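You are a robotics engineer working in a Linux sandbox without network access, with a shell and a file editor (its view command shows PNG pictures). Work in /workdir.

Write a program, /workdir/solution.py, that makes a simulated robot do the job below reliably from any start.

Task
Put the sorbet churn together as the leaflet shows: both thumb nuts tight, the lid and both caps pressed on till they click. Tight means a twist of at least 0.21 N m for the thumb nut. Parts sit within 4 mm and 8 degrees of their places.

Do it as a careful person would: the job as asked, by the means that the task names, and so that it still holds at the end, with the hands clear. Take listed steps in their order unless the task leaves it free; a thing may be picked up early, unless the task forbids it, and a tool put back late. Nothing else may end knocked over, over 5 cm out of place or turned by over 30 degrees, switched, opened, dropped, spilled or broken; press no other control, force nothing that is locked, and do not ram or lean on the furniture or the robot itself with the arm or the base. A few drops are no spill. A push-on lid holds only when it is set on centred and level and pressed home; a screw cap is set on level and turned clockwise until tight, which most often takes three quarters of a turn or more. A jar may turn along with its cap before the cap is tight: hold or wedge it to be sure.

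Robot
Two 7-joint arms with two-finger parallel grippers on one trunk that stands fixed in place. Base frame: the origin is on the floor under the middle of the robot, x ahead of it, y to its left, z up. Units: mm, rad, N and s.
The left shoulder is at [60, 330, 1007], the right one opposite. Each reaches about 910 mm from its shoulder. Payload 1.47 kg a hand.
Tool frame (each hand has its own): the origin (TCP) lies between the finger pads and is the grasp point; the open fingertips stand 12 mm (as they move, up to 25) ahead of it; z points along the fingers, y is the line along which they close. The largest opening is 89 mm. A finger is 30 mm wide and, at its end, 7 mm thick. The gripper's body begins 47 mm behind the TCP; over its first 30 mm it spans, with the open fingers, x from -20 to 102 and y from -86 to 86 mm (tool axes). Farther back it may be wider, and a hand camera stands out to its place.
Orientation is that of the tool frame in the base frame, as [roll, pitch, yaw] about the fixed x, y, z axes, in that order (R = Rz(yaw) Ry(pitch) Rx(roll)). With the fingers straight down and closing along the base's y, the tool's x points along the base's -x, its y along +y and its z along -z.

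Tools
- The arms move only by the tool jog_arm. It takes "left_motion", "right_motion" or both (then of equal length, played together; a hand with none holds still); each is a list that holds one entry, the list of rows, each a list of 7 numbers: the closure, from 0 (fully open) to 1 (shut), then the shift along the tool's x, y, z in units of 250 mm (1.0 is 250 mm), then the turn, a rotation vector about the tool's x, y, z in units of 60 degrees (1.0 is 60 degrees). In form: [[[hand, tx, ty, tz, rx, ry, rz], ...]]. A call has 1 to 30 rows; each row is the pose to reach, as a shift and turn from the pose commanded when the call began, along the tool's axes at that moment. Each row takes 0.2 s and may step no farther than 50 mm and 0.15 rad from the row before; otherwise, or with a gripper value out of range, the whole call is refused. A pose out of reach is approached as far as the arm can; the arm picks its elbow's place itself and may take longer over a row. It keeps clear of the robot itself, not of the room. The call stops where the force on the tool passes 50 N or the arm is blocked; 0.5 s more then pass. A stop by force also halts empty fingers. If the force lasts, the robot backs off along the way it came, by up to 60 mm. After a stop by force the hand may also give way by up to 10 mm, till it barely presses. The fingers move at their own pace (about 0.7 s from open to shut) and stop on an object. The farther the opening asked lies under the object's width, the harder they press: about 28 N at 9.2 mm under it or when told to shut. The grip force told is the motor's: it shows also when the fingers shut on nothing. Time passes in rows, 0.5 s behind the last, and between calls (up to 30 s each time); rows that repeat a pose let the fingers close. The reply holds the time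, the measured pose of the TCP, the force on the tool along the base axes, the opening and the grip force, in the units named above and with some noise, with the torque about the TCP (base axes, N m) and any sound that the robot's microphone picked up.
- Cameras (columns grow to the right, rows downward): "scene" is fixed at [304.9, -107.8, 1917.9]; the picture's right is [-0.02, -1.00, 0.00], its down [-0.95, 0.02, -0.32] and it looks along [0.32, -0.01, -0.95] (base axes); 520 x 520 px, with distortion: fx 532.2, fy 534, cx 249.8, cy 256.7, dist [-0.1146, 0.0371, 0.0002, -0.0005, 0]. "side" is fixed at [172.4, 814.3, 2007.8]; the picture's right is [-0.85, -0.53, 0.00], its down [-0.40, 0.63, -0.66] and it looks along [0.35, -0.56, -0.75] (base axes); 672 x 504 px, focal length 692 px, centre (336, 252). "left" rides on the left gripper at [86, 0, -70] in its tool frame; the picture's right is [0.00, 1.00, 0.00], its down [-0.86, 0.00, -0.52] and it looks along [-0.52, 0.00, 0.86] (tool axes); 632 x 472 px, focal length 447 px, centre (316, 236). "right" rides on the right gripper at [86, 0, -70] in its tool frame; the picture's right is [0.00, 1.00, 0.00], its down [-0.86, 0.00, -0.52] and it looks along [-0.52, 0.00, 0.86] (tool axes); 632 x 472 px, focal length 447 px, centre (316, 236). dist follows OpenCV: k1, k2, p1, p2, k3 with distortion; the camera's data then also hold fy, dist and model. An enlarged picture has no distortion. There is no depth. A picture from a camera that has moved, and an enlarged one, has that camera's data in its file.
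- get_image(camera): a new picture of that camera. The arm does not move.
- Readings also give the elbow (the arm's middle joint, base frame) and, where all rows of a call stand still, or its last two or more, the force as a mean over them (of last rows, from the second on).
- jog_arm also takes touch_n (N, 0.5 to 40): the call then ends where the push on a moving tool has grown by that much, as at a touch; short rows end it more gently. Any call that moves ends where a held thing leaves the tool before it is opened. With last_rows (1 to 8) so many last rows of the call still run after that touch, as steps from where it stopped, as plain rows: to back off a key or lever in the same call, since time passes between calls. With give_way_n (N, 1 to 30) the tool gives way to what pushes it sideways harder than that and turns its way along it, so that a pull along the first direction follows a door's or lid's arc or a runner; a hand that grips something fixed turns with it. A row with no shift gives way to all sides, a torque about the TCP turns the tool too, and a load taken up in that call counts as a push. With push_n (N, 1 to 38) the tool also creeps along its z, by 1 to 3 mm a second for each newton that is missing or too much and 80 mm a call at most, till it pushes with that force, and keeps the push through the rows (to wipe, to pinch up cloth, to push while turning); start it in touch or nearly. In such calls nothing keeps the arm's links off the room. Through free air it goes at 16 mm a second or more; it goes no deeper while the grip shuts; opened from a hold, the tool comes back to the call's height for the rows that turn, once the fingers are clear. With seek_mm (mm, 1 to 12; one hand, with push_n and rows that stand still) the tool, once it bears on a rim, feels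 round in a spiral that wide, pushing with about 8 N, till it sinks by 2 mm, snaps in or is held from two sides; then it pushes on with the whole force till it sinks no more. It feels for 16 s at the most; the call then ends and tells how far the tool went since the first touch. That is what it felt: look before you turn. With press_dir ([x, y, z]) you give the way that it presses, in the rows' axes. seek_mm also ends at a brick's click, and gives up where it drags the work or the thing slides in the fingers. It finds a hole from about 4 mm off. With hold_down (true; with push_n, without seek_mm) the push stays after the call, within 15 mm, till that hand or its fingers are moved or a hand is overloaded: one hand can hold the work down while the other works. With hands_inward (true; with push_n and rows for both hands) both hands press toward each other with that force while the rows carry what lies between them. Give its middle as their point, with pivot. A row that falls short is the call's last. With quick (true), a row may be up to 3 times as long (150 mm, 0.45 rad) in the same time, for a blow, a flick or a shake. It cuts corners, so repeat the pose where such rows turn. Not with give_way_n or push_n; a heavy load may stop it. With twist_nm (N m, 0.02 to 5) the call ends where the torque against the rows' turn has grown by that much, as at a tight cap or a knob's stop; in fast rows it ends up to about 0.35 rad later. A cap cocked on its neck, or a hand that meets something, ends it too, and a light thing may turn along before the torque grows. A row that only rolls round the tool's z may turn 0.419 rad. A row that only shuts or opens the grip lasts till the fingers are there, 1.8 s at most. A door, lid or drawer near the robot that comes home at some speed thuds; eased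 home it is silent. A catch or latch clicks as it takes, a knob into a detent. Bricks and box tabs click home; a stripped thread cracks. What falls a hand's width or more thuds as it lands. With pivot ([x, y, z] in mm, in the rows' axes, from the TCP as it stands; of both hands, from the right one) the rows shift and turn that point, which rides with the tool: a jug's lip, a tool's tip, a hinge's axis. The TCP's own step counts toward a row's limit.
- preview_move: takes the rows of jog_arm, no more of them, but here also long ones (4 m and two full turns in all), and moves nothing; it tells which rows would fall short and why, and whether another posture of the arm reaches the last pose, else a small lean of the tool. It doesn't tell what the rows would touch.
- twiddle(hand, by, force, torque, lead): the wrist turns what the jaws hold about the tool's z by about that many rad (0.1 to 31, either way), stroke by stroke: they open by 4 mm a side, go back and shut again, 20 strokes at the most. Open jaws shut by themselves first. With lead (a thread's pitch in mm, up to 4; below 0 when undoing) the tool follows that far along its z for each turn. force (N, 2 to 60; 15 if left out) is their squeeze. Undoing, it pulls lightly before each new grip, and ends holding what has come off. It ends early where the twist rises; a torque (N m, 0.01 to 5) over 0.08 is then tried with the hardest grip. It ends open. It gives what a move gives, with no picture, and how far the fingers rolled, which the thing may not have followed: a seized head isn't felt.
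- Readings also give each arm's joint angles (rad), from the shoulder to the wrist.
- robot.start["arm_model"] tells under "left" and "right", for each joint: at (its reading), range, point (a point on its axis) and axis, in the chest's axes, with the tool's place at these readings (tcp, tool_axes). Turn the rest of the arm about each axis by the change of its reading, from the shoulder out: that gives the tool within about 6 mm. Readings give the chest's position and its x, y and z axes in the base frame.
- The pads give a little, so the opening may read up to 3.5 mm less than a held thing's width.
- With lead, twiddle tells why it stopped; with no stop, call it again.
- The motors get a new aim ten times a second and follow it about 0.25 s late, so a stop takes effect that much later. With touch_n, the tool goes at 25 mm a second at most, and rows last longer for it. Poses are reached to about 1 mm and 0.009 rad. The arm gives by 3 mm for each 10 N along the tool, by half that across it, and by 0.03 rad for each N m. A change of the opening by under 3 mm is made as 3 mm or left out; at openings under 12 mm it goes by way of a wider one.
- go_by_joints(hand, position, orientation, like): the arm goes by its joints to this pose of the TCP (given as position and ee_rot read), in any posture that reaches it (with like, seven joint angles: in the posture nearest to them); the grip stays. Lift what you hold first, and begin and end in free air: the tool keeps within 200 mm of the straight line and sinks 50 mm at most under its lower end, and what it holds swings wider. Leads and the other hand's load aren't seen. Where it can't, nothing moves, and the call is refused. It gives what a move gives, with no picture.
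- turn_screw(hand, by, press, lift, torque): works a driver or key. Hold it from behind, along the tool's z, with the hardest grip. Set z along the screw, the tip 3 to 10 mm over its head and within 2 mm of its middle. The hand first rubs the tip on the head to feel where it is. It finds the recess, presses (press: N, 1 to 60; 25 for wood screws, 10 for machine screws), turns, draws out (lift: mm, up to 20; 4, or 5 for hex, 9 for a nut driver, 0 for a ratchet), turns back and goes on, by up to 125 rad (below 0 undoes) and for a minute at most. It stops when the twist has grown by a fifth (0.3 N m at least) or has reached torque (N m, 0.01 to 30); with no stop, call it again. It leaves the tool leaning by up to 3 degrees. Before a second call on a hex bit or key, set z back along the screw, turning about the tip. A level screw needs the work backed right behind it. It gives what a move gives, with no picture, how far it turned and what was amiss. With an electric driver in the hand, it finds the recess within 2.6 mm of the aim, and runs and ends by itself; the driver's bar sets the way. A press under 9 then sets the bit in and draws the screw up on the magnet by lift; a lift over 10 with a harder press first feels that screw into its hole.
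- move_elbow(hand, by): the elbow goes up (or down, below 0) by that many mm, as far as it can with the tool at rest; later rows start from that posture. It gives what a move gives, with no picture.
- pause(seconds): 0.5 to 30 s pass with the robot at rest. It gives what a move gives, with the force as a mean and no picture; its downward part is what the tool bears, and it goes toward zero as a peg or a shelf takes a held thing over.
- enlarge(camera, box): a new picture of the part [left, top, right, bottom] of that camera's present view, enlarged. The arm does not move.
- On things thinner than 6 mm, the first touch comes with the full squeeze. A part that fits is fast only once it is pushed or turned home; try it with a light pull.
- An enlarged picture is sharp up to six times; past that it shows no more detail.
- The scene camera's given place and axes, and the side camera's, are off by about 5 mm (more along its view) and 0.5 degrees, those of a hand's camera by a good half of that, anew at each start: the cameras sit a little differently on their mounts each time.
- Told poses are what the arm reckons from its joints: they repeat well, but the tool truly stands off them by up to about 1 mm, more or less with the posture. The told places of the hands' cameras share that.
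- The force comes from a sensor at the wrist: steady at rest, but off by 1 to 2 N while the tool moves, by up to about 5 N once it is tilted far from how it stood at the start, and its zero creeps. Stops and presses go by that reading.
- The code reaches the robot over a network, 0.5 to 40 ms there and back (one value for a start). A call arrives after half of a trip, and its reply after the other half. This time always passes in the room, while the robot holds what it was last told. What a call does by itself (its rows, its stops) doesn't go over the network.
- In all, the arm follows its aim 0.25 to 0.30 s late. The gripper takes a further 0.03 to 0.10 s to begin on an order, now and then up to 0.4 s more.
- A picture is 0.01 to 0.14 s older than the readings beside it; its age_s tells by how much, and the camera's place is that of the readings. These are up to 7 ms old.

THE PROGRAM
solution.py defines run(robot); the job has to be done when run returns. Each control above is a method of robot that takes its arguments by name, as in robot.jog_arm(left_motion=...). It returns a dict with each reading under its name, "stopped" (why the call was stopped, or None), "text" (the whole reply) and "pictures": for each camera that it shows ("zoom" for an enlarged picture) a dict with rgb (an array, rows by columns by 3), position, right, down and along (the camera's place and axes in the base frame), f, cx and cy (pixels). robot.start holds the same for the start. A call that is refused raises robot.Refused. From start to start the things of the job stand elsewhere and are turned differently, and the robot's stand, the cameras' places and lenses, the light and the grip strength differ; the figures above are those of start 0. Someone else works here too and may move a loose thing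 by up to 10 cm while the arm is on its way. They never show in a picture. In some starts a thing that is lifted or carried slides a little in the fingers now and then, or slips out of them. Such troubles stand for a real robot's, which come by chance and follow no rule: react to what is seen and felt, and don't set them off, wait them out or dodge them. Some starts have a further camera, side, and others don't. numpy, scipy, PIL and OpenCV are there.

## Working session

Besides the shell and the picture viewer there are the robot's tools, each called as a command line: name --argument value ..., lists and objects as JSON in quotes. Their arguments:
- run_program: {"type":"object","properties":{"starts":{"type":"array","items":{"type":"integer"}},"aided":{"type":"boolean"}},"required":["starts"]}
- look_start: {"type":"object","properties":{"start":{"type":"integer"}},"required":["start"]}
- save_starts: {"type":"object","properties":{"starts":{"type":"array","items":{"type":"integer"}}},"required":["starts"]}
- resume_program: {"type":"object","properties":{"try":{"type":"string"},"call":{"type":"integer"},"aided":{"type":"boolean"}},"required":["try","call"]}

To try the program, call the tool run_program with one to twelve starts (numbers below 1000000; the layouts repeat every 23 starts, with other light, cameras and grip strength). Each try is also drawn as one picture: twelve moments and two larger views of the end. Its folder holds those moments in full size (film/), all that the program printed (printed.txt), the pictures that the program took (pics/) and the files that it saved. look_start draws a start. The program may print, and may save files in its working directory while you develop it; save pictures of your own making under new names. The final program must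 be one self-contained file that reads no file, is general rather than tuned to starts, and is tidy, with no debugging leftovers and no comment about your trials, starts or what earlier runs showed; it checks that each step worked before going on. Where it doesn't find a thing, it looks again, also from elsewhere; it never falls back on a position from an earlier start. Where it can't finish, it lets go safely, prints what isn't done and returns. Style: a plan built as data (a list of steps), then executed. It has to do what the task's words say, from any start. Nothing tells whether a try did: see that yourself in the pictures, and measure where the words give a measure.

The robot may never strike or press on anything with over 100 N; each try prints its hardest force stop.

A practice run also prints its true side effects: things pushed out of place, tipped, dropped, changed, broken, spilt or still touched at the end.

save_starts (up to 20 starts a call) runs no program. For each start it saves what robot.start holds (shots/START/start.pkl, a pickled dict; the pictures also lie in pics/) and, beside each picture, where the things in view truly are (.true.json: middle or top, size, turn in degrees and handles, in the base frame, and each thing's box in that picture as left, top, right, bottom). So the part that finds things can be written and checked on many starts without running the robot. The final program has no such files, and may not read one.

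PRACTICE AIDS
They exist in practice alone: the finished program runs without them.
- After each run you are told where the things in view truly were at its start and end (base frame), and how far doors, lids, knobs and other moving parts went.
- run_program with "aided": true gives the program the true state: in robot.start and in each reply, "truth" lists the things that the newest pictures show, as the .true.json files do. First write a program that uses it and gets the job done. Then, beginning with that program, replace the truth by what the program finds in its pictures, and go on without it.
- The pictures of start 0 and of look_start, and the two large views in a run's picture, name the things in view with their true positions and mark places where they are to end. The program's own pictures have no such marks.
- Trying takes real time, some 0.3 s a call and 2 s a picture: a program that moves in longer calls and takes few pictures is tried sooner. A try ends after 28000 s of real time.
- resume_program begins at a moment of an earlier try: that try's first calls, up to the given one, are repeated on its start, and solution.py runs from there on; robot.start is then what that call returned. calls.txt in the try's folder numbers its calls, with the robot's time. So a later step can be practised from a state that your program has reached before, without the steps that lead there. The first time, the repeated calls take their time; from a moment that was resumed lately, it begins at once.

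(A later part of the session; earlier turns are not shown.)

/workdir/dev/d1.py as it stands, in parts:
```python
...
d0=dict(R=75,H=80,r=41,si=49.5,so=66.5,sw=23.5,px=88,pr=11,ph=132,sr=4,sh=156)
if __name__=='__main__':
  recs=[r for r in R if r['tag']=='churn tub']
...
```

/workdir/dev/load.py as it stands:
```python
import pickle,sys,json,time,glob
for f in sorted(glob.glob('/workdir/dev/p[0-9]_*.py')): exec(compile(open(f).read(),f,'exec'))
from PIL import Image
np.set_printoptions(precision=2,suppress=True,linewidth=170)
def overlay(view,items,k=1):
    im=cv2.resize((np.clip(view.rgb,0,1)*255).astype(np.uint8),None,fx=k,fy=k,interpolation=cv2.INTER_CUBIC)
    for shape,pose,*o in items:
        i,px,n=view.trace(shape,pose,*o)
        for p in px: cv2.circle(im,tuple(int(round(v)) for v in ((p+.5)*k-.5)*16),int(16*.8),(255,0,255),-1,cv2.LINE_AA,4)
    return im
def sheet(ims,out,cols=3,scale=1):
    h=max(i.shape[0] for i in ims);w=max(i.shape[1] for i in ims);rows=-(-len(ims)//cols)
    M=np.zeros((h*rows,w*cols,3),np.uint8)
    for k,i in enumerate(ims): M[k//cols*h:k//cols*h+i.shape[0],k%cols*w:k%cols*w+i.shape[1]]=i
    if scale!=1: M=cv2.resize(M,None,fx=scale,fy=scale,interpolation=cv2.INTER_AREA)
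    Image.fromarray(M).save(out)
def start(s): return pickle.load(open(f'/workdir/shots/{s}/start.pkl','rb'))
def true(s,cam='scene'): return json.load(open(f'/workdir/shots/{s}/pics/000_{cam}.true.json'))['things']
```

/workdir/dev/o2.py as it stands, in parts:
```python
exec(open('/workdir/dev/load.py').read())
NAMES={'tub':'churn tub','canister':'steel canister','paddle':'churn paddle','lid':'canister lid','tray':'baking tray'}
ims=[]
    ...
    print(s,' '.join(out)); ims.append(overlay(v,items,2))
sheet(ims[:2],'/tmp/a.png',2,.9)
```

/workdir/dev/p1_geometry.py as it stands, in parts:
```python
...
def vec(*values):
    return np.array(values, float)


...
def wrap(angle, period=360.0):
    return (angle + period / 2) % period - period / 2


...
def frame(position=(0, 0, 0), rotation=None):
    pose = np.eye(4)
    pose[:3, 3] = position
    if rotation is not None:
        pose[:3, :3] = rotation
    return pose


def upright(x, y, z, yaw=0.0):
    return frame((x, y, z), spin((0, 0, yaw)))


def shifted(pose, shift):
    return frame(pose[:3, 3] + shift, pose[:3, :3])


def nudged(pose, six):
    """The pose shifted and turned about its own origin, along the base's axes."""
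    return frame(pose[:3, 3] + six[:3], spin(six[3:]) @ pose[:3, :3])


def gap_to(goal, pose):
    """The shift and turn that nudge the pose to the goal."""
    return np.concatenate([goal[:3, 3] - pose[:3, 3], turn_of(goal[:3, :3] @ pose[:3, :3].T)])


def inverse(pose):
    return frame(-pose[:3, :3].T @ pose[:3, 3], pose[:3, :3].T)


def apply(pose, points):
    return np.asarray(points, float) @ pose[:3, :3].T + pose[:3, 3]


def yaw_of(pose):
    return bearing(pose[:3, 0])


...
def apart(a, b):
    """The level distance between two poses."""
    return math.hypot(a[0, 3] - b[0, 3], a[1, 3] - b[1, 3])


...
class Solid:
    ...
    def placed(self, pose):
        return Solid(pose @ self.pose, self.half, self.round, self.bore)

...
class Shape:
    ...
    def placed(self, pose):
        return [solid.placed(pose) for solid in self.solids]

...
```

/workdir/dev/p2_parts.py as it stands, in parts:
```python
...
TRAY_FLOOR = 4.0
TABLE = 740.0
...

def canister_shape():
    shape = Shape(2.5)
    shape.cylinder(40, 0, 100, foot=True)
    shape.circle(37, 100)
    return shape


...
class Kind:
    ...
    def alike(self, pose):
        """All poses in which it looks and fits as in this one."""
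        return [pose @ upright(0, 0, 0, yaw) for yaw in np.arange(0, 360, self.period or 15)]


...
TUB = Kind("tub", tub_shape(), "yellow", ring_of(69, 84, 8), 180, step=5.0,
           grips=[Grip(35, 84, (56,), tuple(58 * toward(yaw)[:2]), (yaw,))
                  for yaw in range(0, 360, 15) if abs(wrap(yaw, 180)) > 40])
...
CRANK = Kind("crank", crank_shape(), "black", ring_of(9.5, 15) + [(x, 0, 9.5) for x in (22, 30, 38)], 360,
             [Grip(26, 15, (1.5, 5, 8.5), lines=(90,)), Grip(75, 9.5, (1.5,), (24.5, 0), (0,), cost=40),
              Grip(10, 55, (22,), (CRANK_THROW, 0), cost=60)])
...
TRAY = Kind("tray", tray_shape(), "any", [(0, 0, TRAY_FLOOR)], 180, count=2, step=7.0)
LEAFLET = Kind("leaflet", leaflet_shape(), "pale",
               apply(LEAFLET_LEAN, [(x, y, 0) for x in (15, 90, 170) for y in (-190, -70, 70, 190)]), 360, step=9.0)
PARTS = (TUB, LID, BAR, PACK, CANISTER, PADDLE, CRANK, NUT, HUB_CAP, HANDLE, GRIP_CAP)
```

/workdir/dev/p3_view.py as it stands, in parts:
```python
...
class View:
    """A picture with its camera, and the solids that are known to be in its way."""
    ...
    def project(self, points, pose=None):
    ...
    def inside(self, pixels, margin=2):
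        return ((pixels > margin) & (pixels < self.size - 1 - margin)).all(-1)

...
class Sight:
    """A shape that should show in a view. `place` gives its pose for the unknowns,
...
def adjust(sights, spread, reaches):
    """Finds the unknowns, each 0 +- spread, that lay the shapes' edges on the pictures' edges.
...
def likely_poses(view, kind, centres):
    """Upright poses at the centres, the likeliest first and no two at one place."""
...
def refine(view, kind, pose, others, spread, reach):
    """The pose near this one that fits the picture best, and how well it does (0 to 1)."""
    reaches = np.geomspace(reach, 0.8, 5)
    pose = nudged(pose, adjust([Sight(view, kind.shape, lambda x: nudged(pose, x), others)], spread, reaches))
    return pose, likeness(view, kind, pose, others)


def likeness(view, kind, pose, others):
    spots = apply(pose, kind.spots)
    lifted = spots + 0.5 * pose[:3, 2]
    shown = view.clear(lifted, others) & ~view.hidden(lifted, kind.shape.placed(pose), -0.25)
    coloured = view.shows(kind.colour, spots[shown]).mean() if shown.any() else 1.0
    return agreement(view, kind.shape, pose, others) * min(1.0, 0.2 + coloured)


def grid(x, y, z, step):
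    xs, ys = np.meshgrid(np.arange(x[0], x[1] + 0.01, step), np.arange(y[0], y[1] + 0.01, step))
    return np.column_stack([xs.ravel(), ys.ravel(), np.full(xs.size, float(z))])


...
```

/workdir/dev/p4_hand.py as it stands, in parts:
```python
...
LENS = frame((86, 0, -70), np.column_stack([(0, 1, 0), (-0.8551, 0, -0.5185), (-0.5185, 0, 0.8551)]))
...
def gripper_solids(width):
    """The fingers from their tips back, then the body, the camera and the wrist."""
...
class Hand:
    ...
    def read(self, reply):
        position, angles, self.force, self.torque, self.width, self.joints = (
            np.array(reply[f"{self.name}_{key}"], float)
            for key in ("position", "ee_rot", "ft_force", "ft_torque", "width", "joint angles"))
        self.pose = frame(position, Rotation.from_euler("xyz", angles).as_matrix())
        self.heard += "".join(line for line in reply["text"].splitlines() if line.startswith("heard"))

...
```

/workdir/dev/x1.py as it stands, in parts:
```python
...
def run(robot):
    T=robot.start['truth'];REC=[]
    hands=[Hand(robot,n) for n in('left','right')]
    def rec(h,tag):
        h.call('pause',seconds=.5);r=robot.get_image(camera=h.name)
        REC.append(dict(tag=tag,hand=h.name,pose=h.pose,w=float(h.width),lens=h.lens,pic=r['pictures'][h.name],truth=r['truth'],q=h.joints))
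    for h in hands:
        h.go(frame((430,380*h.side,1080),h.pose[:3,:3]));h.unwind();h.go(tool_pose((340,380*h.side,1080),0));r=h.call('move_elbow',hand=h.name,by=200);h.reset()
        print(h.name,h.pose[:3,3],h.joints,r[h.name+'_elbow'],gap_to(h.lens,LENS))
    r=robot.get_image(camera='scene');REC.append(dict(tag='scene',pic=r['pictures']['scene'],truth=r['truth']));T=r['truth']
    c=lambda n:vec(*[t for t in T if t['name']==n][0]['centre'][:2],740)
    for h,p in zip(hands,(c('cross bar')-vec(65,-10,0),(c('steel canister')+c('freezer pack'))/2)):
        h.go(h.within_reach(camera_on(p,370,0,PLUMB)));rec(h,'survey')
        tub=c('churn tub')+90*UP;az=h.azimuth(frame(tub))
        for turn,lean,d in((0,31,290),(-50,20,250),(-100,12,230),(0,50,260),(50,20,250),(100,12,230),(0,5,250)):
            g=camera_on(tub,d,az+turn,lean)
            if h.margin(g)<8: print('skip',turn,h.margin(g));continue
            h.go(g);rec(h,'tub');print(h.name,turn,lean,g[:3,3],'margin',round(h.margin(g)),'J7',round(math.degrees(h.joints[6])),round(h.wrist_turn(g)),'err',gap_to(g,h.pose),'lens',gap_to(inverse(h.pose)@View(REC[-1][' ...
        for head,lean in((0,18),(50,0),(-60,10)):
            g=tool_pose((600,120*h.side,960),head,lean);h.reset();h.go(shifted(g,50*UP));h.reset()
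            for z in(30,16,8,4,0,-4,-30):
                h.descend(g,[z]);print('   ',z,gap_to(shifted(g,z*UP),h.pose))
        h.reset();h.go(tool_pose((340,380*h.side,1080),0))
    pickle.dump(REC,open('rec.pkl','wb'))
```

View /workdir/runs/016_start18/film.png

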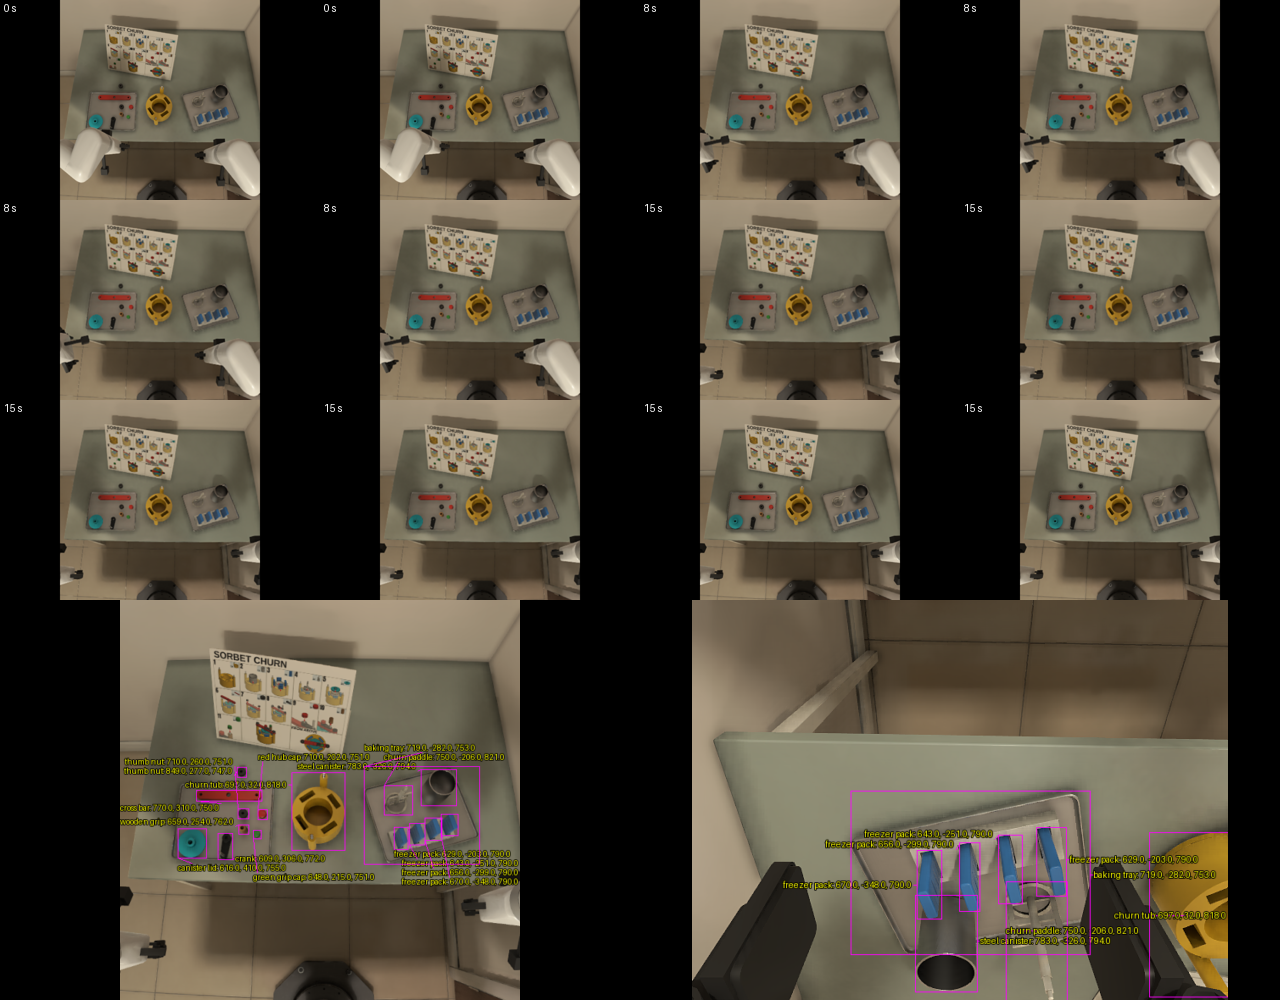

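```bash
cd /workdir/dev
cat > p5_bench.py <<'E'


# ------------------------------------------------------------------- bench

SEEN = 0.55          # the least likeness at which a thing counts as seen
AREA = (480, 1040), (-760, 760)


@dataclass(eq=False)
class Thing:
    kind: Kind
    pose: np.ndarray = None
    score: float = 0.0           # its likeness when last seen; 0 while its place isn't known
    state: str = "loose"         # or "held", "fitted"
    rough: bool = True           # until a hand's camera has seen it

    @property
    def position(self):
        return self.pose[:3, 3]

    def distance(self, points, enough):
        return self.kind.shape.distance(self.pose, points, enough)


class Bench:
    """What is known of the things on the table."""

    def __init__(self):
        self.things = [Thing(kind) for kind in PARTS + (TRAY, LEAFLET) for _ in range(kind.count)]
        self.tub = self.things[0]
        self.sides = AREA[1]

    def known(self, kind=None, but=()):
        return [thing for thing in self.things if thing.score and thing.state != "held"
                and kind in (None, thing.kind) and thing not in but]

    def missing(self):
        return list(dict.fromkeys(thing.kind for thing in self.things if not thing.score))

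    def churn(self):
        return [self.tub] + [thing for thing in self.things if thing.state == "fitted"]

    def solids(self, but=()):
        return [solid for thing in self.known(but=but) for solid in thing.kind.shape.placed(thing.pose)]

    def floor(self, kind, pose):
        """The height at which a thing stands at that place."""
        on_tray = any((np.abs((inverse(tray.pose) @ pose)[:2, 3]) < (148, 118)).all() for tray in self.known(TRAY))
        return TABLE + TRAY_FLOOR * (on_tray and kind is not TRAY)

    def berth(self, points, but=(), enough=25.0):
        """How far the points keep from the things and from the table's sides, up to `enough`."""
        sides = min(points[:, 1].min() - self.sides[0], self.sides[1] - points[:, 1].max())
        return min([enough, sides] + [thing.distance(points, enough) for thing in self.known(but=but)])

    def put(self, thing, pose):
        """Sets a thing's pose; the parts that are fitted go along with the tub."""
        if thing is self.tub and thing.pose is not None:
            pose = min(TUB.alike(pose), key=lambda other: abs(wrap(yaw_of(other) - yaw_of(thing.pose))))
            for part in self.churn()[1:]:
                part.pose = pose @ inverse(thing.pose) @ part.pose
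        thing.pose = pose

    def refit(self, view, thing, spread, reach, least=SEEN):
        """Sets a thing's pose right by the picture; tells whether it was seen."""
        pose, score = refine(view, thing.kind, thing.pose, self.solids([thing]), spread, reach)
        if score >= least:
            self.put(thing, pose)
            thing.score, thing.rough = score, False
        return score >= least

    def review(self, view):
        """Brings the things in view up to date, and forgets those that aren't where they were."""
        for thing in self.known():
            exposure = view.exposure(thing.kind.shape, thing.pose, self.solids([thing]))
            if thing.state == "fitted" or exposure < 0.3:
                continue
            if thing.kind in PARTS[1:]:
                thing.pose[2, 3] = self.floor(thing.kind, thing.pose)
            doubt = 12.0 if thing.rough else 3.0
            spread = (doubt, doubt, 0.4, 0.02, 0.02, doubt)
            if not self.refit(view, thing, spread, doubt) and exposure > 0.6:
                thing.score = 0.0

    def seek(self, view, kind, rough=False):
        """Searches the whole picture for things of that kind."""
        centres = grid(*AREA, TABLE + TRAY_FLOOR / 2, kind.step)
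        centres = centres[view.inside(view.project(centres), 10)]
        if not len(centres):
            return
        for pose in itertools.islice(likely_poses(view, kind, centres), 6 + 3 * kind.count):
            pose[2, 3] = self.floor(kind, pose)
            rivals = [thing for thing in self.known() if self.clash(thing, kind, pose)]
            others = self.solids(rivals + (self.churn() if kind is TUB else []))
            pose, score = refine(view, kind, pose, others, (5, 5, 0.4, 0.02, 0.02, 8), 1.5 * kind.step)
            if score >= SEEN and view.exposure(kind.shape, pose, others) > 0.4:
                self.offer(Thing(kind, pose, score, rough=rough))

    @staticmethod
    def clash(thing, kind, pose):
        """Whether a thing of that kind at that pose would take this thing's room."""
        if kind is thing.kind and apart(thing.pose, pose) < (200 if kind in (TRAY, LEAFLET) else 15):
            return True
        if TRAY in (kind, thing.kind) and TUB not in (kind, thing.kind) and kind is not thing.kind:
            return False
        return (thing.distance(apply(pose, kind.shape.skin), 1) < -2
                or kind.shape.distance(pose, apply(thing.pose, thing.kind.shape.skin), 1) < -2)

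    def offer(self, find):
        """Takes a find on, unless what is known speaks against it."""
        def weight(thing):
            return thing.score * np.ptp(thing.kind.shape.bounds, axis=0).sum() ** 0.3 * (0.8 if thing.rough else 1)

        riders = self.churn()[1:] if find.kind is TUB else []
        rivals = [thing for thing in self.known(but=riders) if self.clash(thing, find.kind, find.pose)]
        free = [thing for thing in self.things if thing.kind is find.kind and thing.state == "loose"]
        if not free:
            return
        thing = min(free, key=lambda thing: (thing not in rivals, weight(thing)))
        if all(other.state == "loose" and weight(other) < weight(find) for other in rivals + [thing]):
            for other in rivals:
                other.score = 0.0
            self.put(thing, find.pose)
            thing.score, thing.rough = find.score, find.rough


def calibrate(views, tub, others):
    """The correction of a hand camera's mount and the tub's pose, from pictures of it from several sides."""
    def camera(number, told):
        return lambda x: shifted(told @ nudged(frame(), x[:6]), x[12 + 3 * number:15 + 3 * number])

    sights = [Sight(view, TUB.shape, lambda x: nudged(tub, x[6:12]), others, camera(number, view.pose))
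              for number, view in enumerate(views)]
    spread = [3, 3, 3, 0.5, 0.5, 0.5] + [8, 8, 0.4, 0.02, 0.02, 4] + [0.5] * 3 * len(views)
    x = adjust(sights, spread, (9, 7, 5, 3, 2, 1.4, 1, 0.8))
    return nudged(frame(), x[:6]), nudged(tub, x[6:12])
E
cat > o3.py <<'E'
exec(open('/workdir/dev/load.py').read())
def tp(t): return upright(*t['centre'][:2],t['foot_top_z'][0],t['yaw'])
for s in (0,2,7,15,11):
    R=pickle.load(open(f'/workdir/runs/016_start{s}/rec.pkl','rb'))
    tub=tp([t for t in R[0]['truth'] if t['name']=='churn tub'][0])
    for hand in('left','right'):
        rs=[r for r in R[1:] if r['hand']==hand and r['tag']=='tub']
        for mode in('tcp','told'):
            vs=[View(r['pic'],r['pose']@LENS if mode=='tcp' else None,[b.placed(r['pose']) for b in gripper_solids(r['w'])[:6]]) for r in rs]
            told=[v.pose for v in vs]
            m,t=calibrate(vs,nudged(tub,vec(3,-3,0,0,0,1)),[])
            sh=np.array([v.pose[:3,3]-(k@m)[:3,3] for v,k in zip(vs,told)])
            print(s,hand,mode,len(vs),'mount',gap_to(m,frame()),'tub err',gap_to(t,tub)[[0,1,2,5]],'shift rms',np.sqrt((sh**2).mean(0)),'lik',np.mean([likeness(v,TUB,t,[]) for v in vs]).round(2))
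E
python3 o3.py
```

```text
0 left tcp 4 mount [ 0.9  -1.47 -7.85  0.19  0.16  0.04] tub err [ 0.49  0.63 -0.15 -0.34] shift rms [0.11 0.07 0.06] lik 0.96
0 left told 4 mount [ 0.55 -1.23 -7.72  0.14  0.2   0.05] tub err [ 0.45  1.21 -0.08 -0.44] shift rms [0.06 0.23 0.05] lik 0.96
0 right tcp 7 mount [-0.77  3.12 -1.44 -0.02 -0.03 -0.01] tub err [ 0.21 -0.19  0.05 -0.33] shift rms [0.15 0.11 0.06] lik 0.95
0 right told 7 mount [-0.59  3.37 -1.88 -0.13 -0.05  0.03] tub err [ 1.   -0.32 -0.02 -0.48] shift rms [0.09 0.08 0.08] lik 0.94
2 left tcp 4 mount [ 1.89 -1.84 -6.41  0.2  -0.06 -0.04] tub err [-0.47 -0.03 -0.05 -0.74] shift rms [0.13 0.07 0.06] lik 0.96
2 left told 4 mount [ 1.76 -1.45 -6.08  0.11 -0.06 -0.03] tub err [-0.77 -0.44 -0.06 -0.74] shift rms [0.06 0.11 0.07] lik 0.96
2 right tcp 7 mount [-0.35 -0.57  1.4  -0.05 -0.09 -0.1 ] tub err [-0.11  0.28  0.08 -0.55] shift rms [0.14 0.17 0.05] lik 0.95
2 right told 7 mount [-0.33 -0.21  0.79 -0.17 -0.1  -0.08] tub err [ 0.48  1.15  0.02 -0.59] shift rms [0.09 0.1  0.04] lik 0.96
7 left tcp 4 mount [ 0.34 -1.9   5.97  0.23  0.12  0.07] tub err [-0.07  0.18  0.1   0.08] shift rms [0.07 0.07 0.1 ] lik 0.95
7 left told 4 mount [ 0.31 -1.51  6.07  0.17  0.16  0.04] tub err [0.06 0.58 0.09 0.14] shift rms [0.05 0.09 0.08] lik 0.95
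7 right tcp 7 mount [-1.25 -0.77  5.55  0.34  0.04  0.02] tub err [0.18 0.76 0.35 0.37] shift rms [0.26 0.18 0.12] lik 0.95
7 right told 7 mount [-1.27 -0.25  5.17  0.26  0.03  0.08] tub err [-0.34  0.07  0.32  0.32] shift rms [0.29 0.1  0.1 ] lik 0.95
15 left tcp 4 mount [ 1.31 -1.78  4.31 -0.09 -0.02  0.05] tub err [-0.18  0.3   0.05  0.16] shift rms [0.08 0.06 0.06] lik 0.97
15 left told 4 mount [ 1.16 -1.52  4.44 -0.16  0.01  0.06] tub err [ 0.21 -0.16  0.14  0.05] shift rms [0.09 0.13 0.08] lik 0.97
15 right tcp 4 mount [ 0.86 -0.82  1.1  -0.02 -0.1  -0.04] tub err [0.74 0.21 0.15 0.21] shift rms [0.22 0.13 0.12] lik 0.97
15 right told 4 mount [ 0.55 -0.58  0.68 -0.13 -0.06 -0.07] tub err [0.31 1.19 0.09 0.19] shift rms [0.09 0.1  0.16] lik 0.97
11 left tcp 4 mount [ 3.12  0.74 -6.02  0.02  0.02 -0.04] tub err [ 0.59  0.44 -0.01  0.32] shift rms [0.24 0.08 0.07] lik 0.95
11 left told 4 mount [ 2.98  0.65 -5.84 -0.11  0.   -0.04] tub err [0.38 0.73 0.   0.38] shift rms [0.25 0.1  0.15] lik 0.95
11 right tcp 7 mount [ 1.11  0.87  3.    0.27  0.4  -0.  ] tub err [-1.48 -3.2   0.11  0.39] shift rms [0.25 0.22 0.09] lik 0.43
11 right told 7 mount [ 1.54 -1.77  1.81  0.35  0.39  0.06] tub err [0.75 0.61 0.   0.35] shift rms [0.07 0.08 0.04] lik 0.94
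```

```bash
cd /workdir/dev; cat > o4.py <<'E'
exec(open('/workdir/dev/load.py').read())
NAMES={'tub':'churn tub','canister':'steel canister','paddle':'churn paddle','lid':'canister lid','tray':'baking tray'}
def report(b,T,only=None):
    out=[]
    for t in b.things:
        if only and not only(t): continue
        if not t.score: out.append(t.kind.name[-5:]+':--');continue
        c=apply(t.pose,(24.5,0,0)) if t.kind is CRANK else t.position
        tt=[x for x in T if x['name']==NAMES.get(t.kind.name,t.kind.name)]
        e=min([math.hypot(c[0]-x['centre'][0],c[1]-x['centre'][1]) for x in tt],default=-1)
        out.append(f"{t.kind.name[-5:]}:{t.score:.2f}{'r' if t.rough else ''}/{e:.0f}")
    return ' '.join(out)
if __name__=='__main__':
  ims=[]
  for s in map(int,sys.argv[1:]):
    R=pickle.load(open(f'/workdir/runs/016_start{s}/rec.pkl','rb'));T=R[0]['truth']
    b=Bench();v=View(R[0]['pic']);t0=time.time()
    for kind in b.missing(): b.seek(v,kind,rough=True)
    print(s,'scene',round(time.time()-t0),report(b,T))
    ims.append(overlay(v,[(t.kind.shape,t.pose) for t in b.known()],1.2))
    tub=[t for t in T if t['name']=='churn tub'][0];tub=upright(*tub['centre'][:2],740,tub['yaw'])
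    for hand in('left','right'):
        rs=[r for r in R[1:] if r['hand']==hand]
        mk=lambda r,m:View(r['pic'],r['pose']@LENS@m,[b.placed(r['pose']) for b in gripper_solids(r['w'])[:6]])
        m,_=calibrate([mk(r,frame()) for r in rs[1:5]],tub,[])
        v=mk(rs[0],m if CAL else frame()) if (CAL:=True) else 0;t0=time.time()
        b.review(v);t1=time.time()
        for kind in b.missing(): b.seek(v,kind)
        print('   ',hand,round(t1-t0,1),round(time.time()-t1,1),report(b,T,lambda t:not t.score or not t.rough))
        ims.append(overlay(v,[(t.kind.shape,t.pose,b.solids([t])) for t in b.known()],1))
  sheet(ims[:6],'/tmp/a.png',3,1)
E
python3 o4.py 0 7 2 11 15
```

```text
0 scene 81 tub:0.94r/8 lid:1.00r/8 s bar:0.81r/7  pack:0.74r/9  pack:0.75r/8  pack:0.92r/7  pack:0.88r/7 ister:0.67r/10 addle:0.85r/7 crank:0.92r/8 b nut:0.91r/8 b nut:0.94r/7 b cap:1.00r/8  grip:0.81r/9 p cap:1.00r/8 tray:0.87r/-1 tray:0.76r/-1 aflet:0.81r/-1
    left 0.7 7.8 lid:1.00/1 s bar:0.79/1 crank:0.73/1 b nut:1.00/0 b nut:0.95/0 b cap:0.97/1  grip:0.99/1 p cap:1.00/1 tray:0.99/-1
    right 0.5 1.5 lid:1.00/1 s bar:0.79/1  pack:0.83/3  pack:0.76/1  pack:0.93/0  pack:0.73/0 ister:0.78/0 addle:0.81/0 crank:0.73/1 b nut:1.00/0 b nut:0.95/0 b cap:0.97/1  grip:0.99/1 p cap:1.00/1 tray:0.99/-1 tray:1.00/-1
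7 scene 79 tub:0.94r/4 lid:0.91r/8 s bar:0.77r/7  pack:0.86r/5  pack:0.87r/5  pack:0.67r/7  pack:0.84r/5 ister:0.69r/7 addle:0.74r/4 crank:0.80r/9 b nut:0.91r/7 b nut:0.88r/8 b cap:1.00r/6  grip:0.77r/5 p cap:1.00r/6 tray:0.91r/-1 tray:0.62r/-1 aflet:1.00r/-1
    left 0.7 0.0 lid:0.95/0 s bar:0.73/1 crank:0.77/1 b nut:0.91/0 b nut:0.69/1 b cap:0.83/1  grip:0.91/1 p cap:0.93/1 tray:1.00/-1
    right 0.5 0.0 lid:0.95/0 s bar:0.73/1  pack:0.79/1  pack:0.98/1  pack:0.77/1  pack:0.82/1 ister:0.80/1 addle:0.77/1 crank:0.77/1 b nut:0.91/0 b nut:0.69/1 b cap:0.83/1  grip:0.91/1 p cap:0.93/1 tray:1.00/-1 tray:1.00/-1
2 scene 78 tub:0.87r/5 lid:0.91r/4 s bar:0.98r/5  pack:0.79r/7  pack:0.95r/5  pack:0.83r/7  pack:0.81r/6 ister:0.75r/8 addle:0.84r/8 crank:0.92r/5 b nut:0.92r/5 b nut:0.85r/2 b cap:1.00r/5  grip:0.85r/4 p cap:1.00r/5 tray:0.95r/-1 tray:0.87r/-1 aflet:1.00r/-1
    left 0.7 0.0 lid:1.00/0 s bar:0.86/1 crank:0.81/0 b nut:0.90/1 b nut:0.97/1 b cap:0.95/1  grip:0.95/0 p cap:1.00/1 tray:1.00/-1
    right 0.5 7.2 lid:1.00/0 s bar:0.86/1  pack:0.71/1  pack:0.81/1  pack:0.98/1  pack:0.83/0 ister:0.88/0 addle:0.80/1 crank:0.81/0 b nut:0.90/1 b nut:0.97/1 b cap:0.95/1  grip:0.95/0 p cap:1.00/1 tray:1.00/-1 tray:1.00/-1
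11 scene 66 tub:0.92r/10 lid:0.91r/12 s bar:1.00r/12  pack:0.98r/10  pack:0.95r/10  pack:0.88r/10  pack:0.77r/9 ister:0.61r/9 addle:0.88r/9 crank:0.90r/12 b nut:1.00r/11 b nut:0.90r/11 b cap:0.99r/13  grip:0.70r/12 p cap:0.82r/11 tray:0.83r/-1 tray:0.64r/-1 aflet:0.61r/-1
    left 0.6 3.8 lid:1.00/1 s bar:0.80/1 crank:0.85/1 b nut:0.98/1 b nut:0.93/1 b cap:0.96/1  grip:0.97/1 p cap:1.00/1 tray:0.86/-1
    right 0.4 8.9 lid:1.00/1 s bar:0.80/1  pack:0.64/8  pack:0.74/2  pack:0.60/9  pack:0.90/1 ister:0.80/1 addle:0.76/1 crank:0.85/1 b nut:0.98/1 b nut:0.93/1 b cap:0.96/1  grip:0.97/1 p cap:1.00/1 tray:0.86/-1
15 scene 82 tub:0.90r/9 lid:0.97r/8 s bar:0.76r/9  pack:0.69r/10  pack:0.78r/10  pack:0.80r/11  pack:-- ister:0.68r/12 addle:0.70r/11 crank:0.83r/9 b nut:1.00r/7 b nut:0.87r/8 b cap:1.00r/9  grip:0.89r/7 p cap:1.00r/9 tray:0.66r/-1 tray:0.66r/-1 aflet:0.97r/-1
    left 0.7 2.9 lid:0.97/1 s bar:0.78/1  pack:-- crank:0.87/1 b nut:0.89/0 b nut:0.93/1 b cap:0.98/1  grip:0.94/1 p cap:1.00/1 tray:0.96/-1
    right 0.3 10.3 lid:0.97/1 s bar:0.78/1  pack:0.77/1  pack:0.88/1  pack:0.83/1  pack:0.77/2 ister:0.72/3 addle:0.74/1 crank:0.87/1 b nut:0.89/0 b nut:0.93/1 b cap:0.98/1  grip:0.94/1 p cap:1.00/1 tray:0.96/-1
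```

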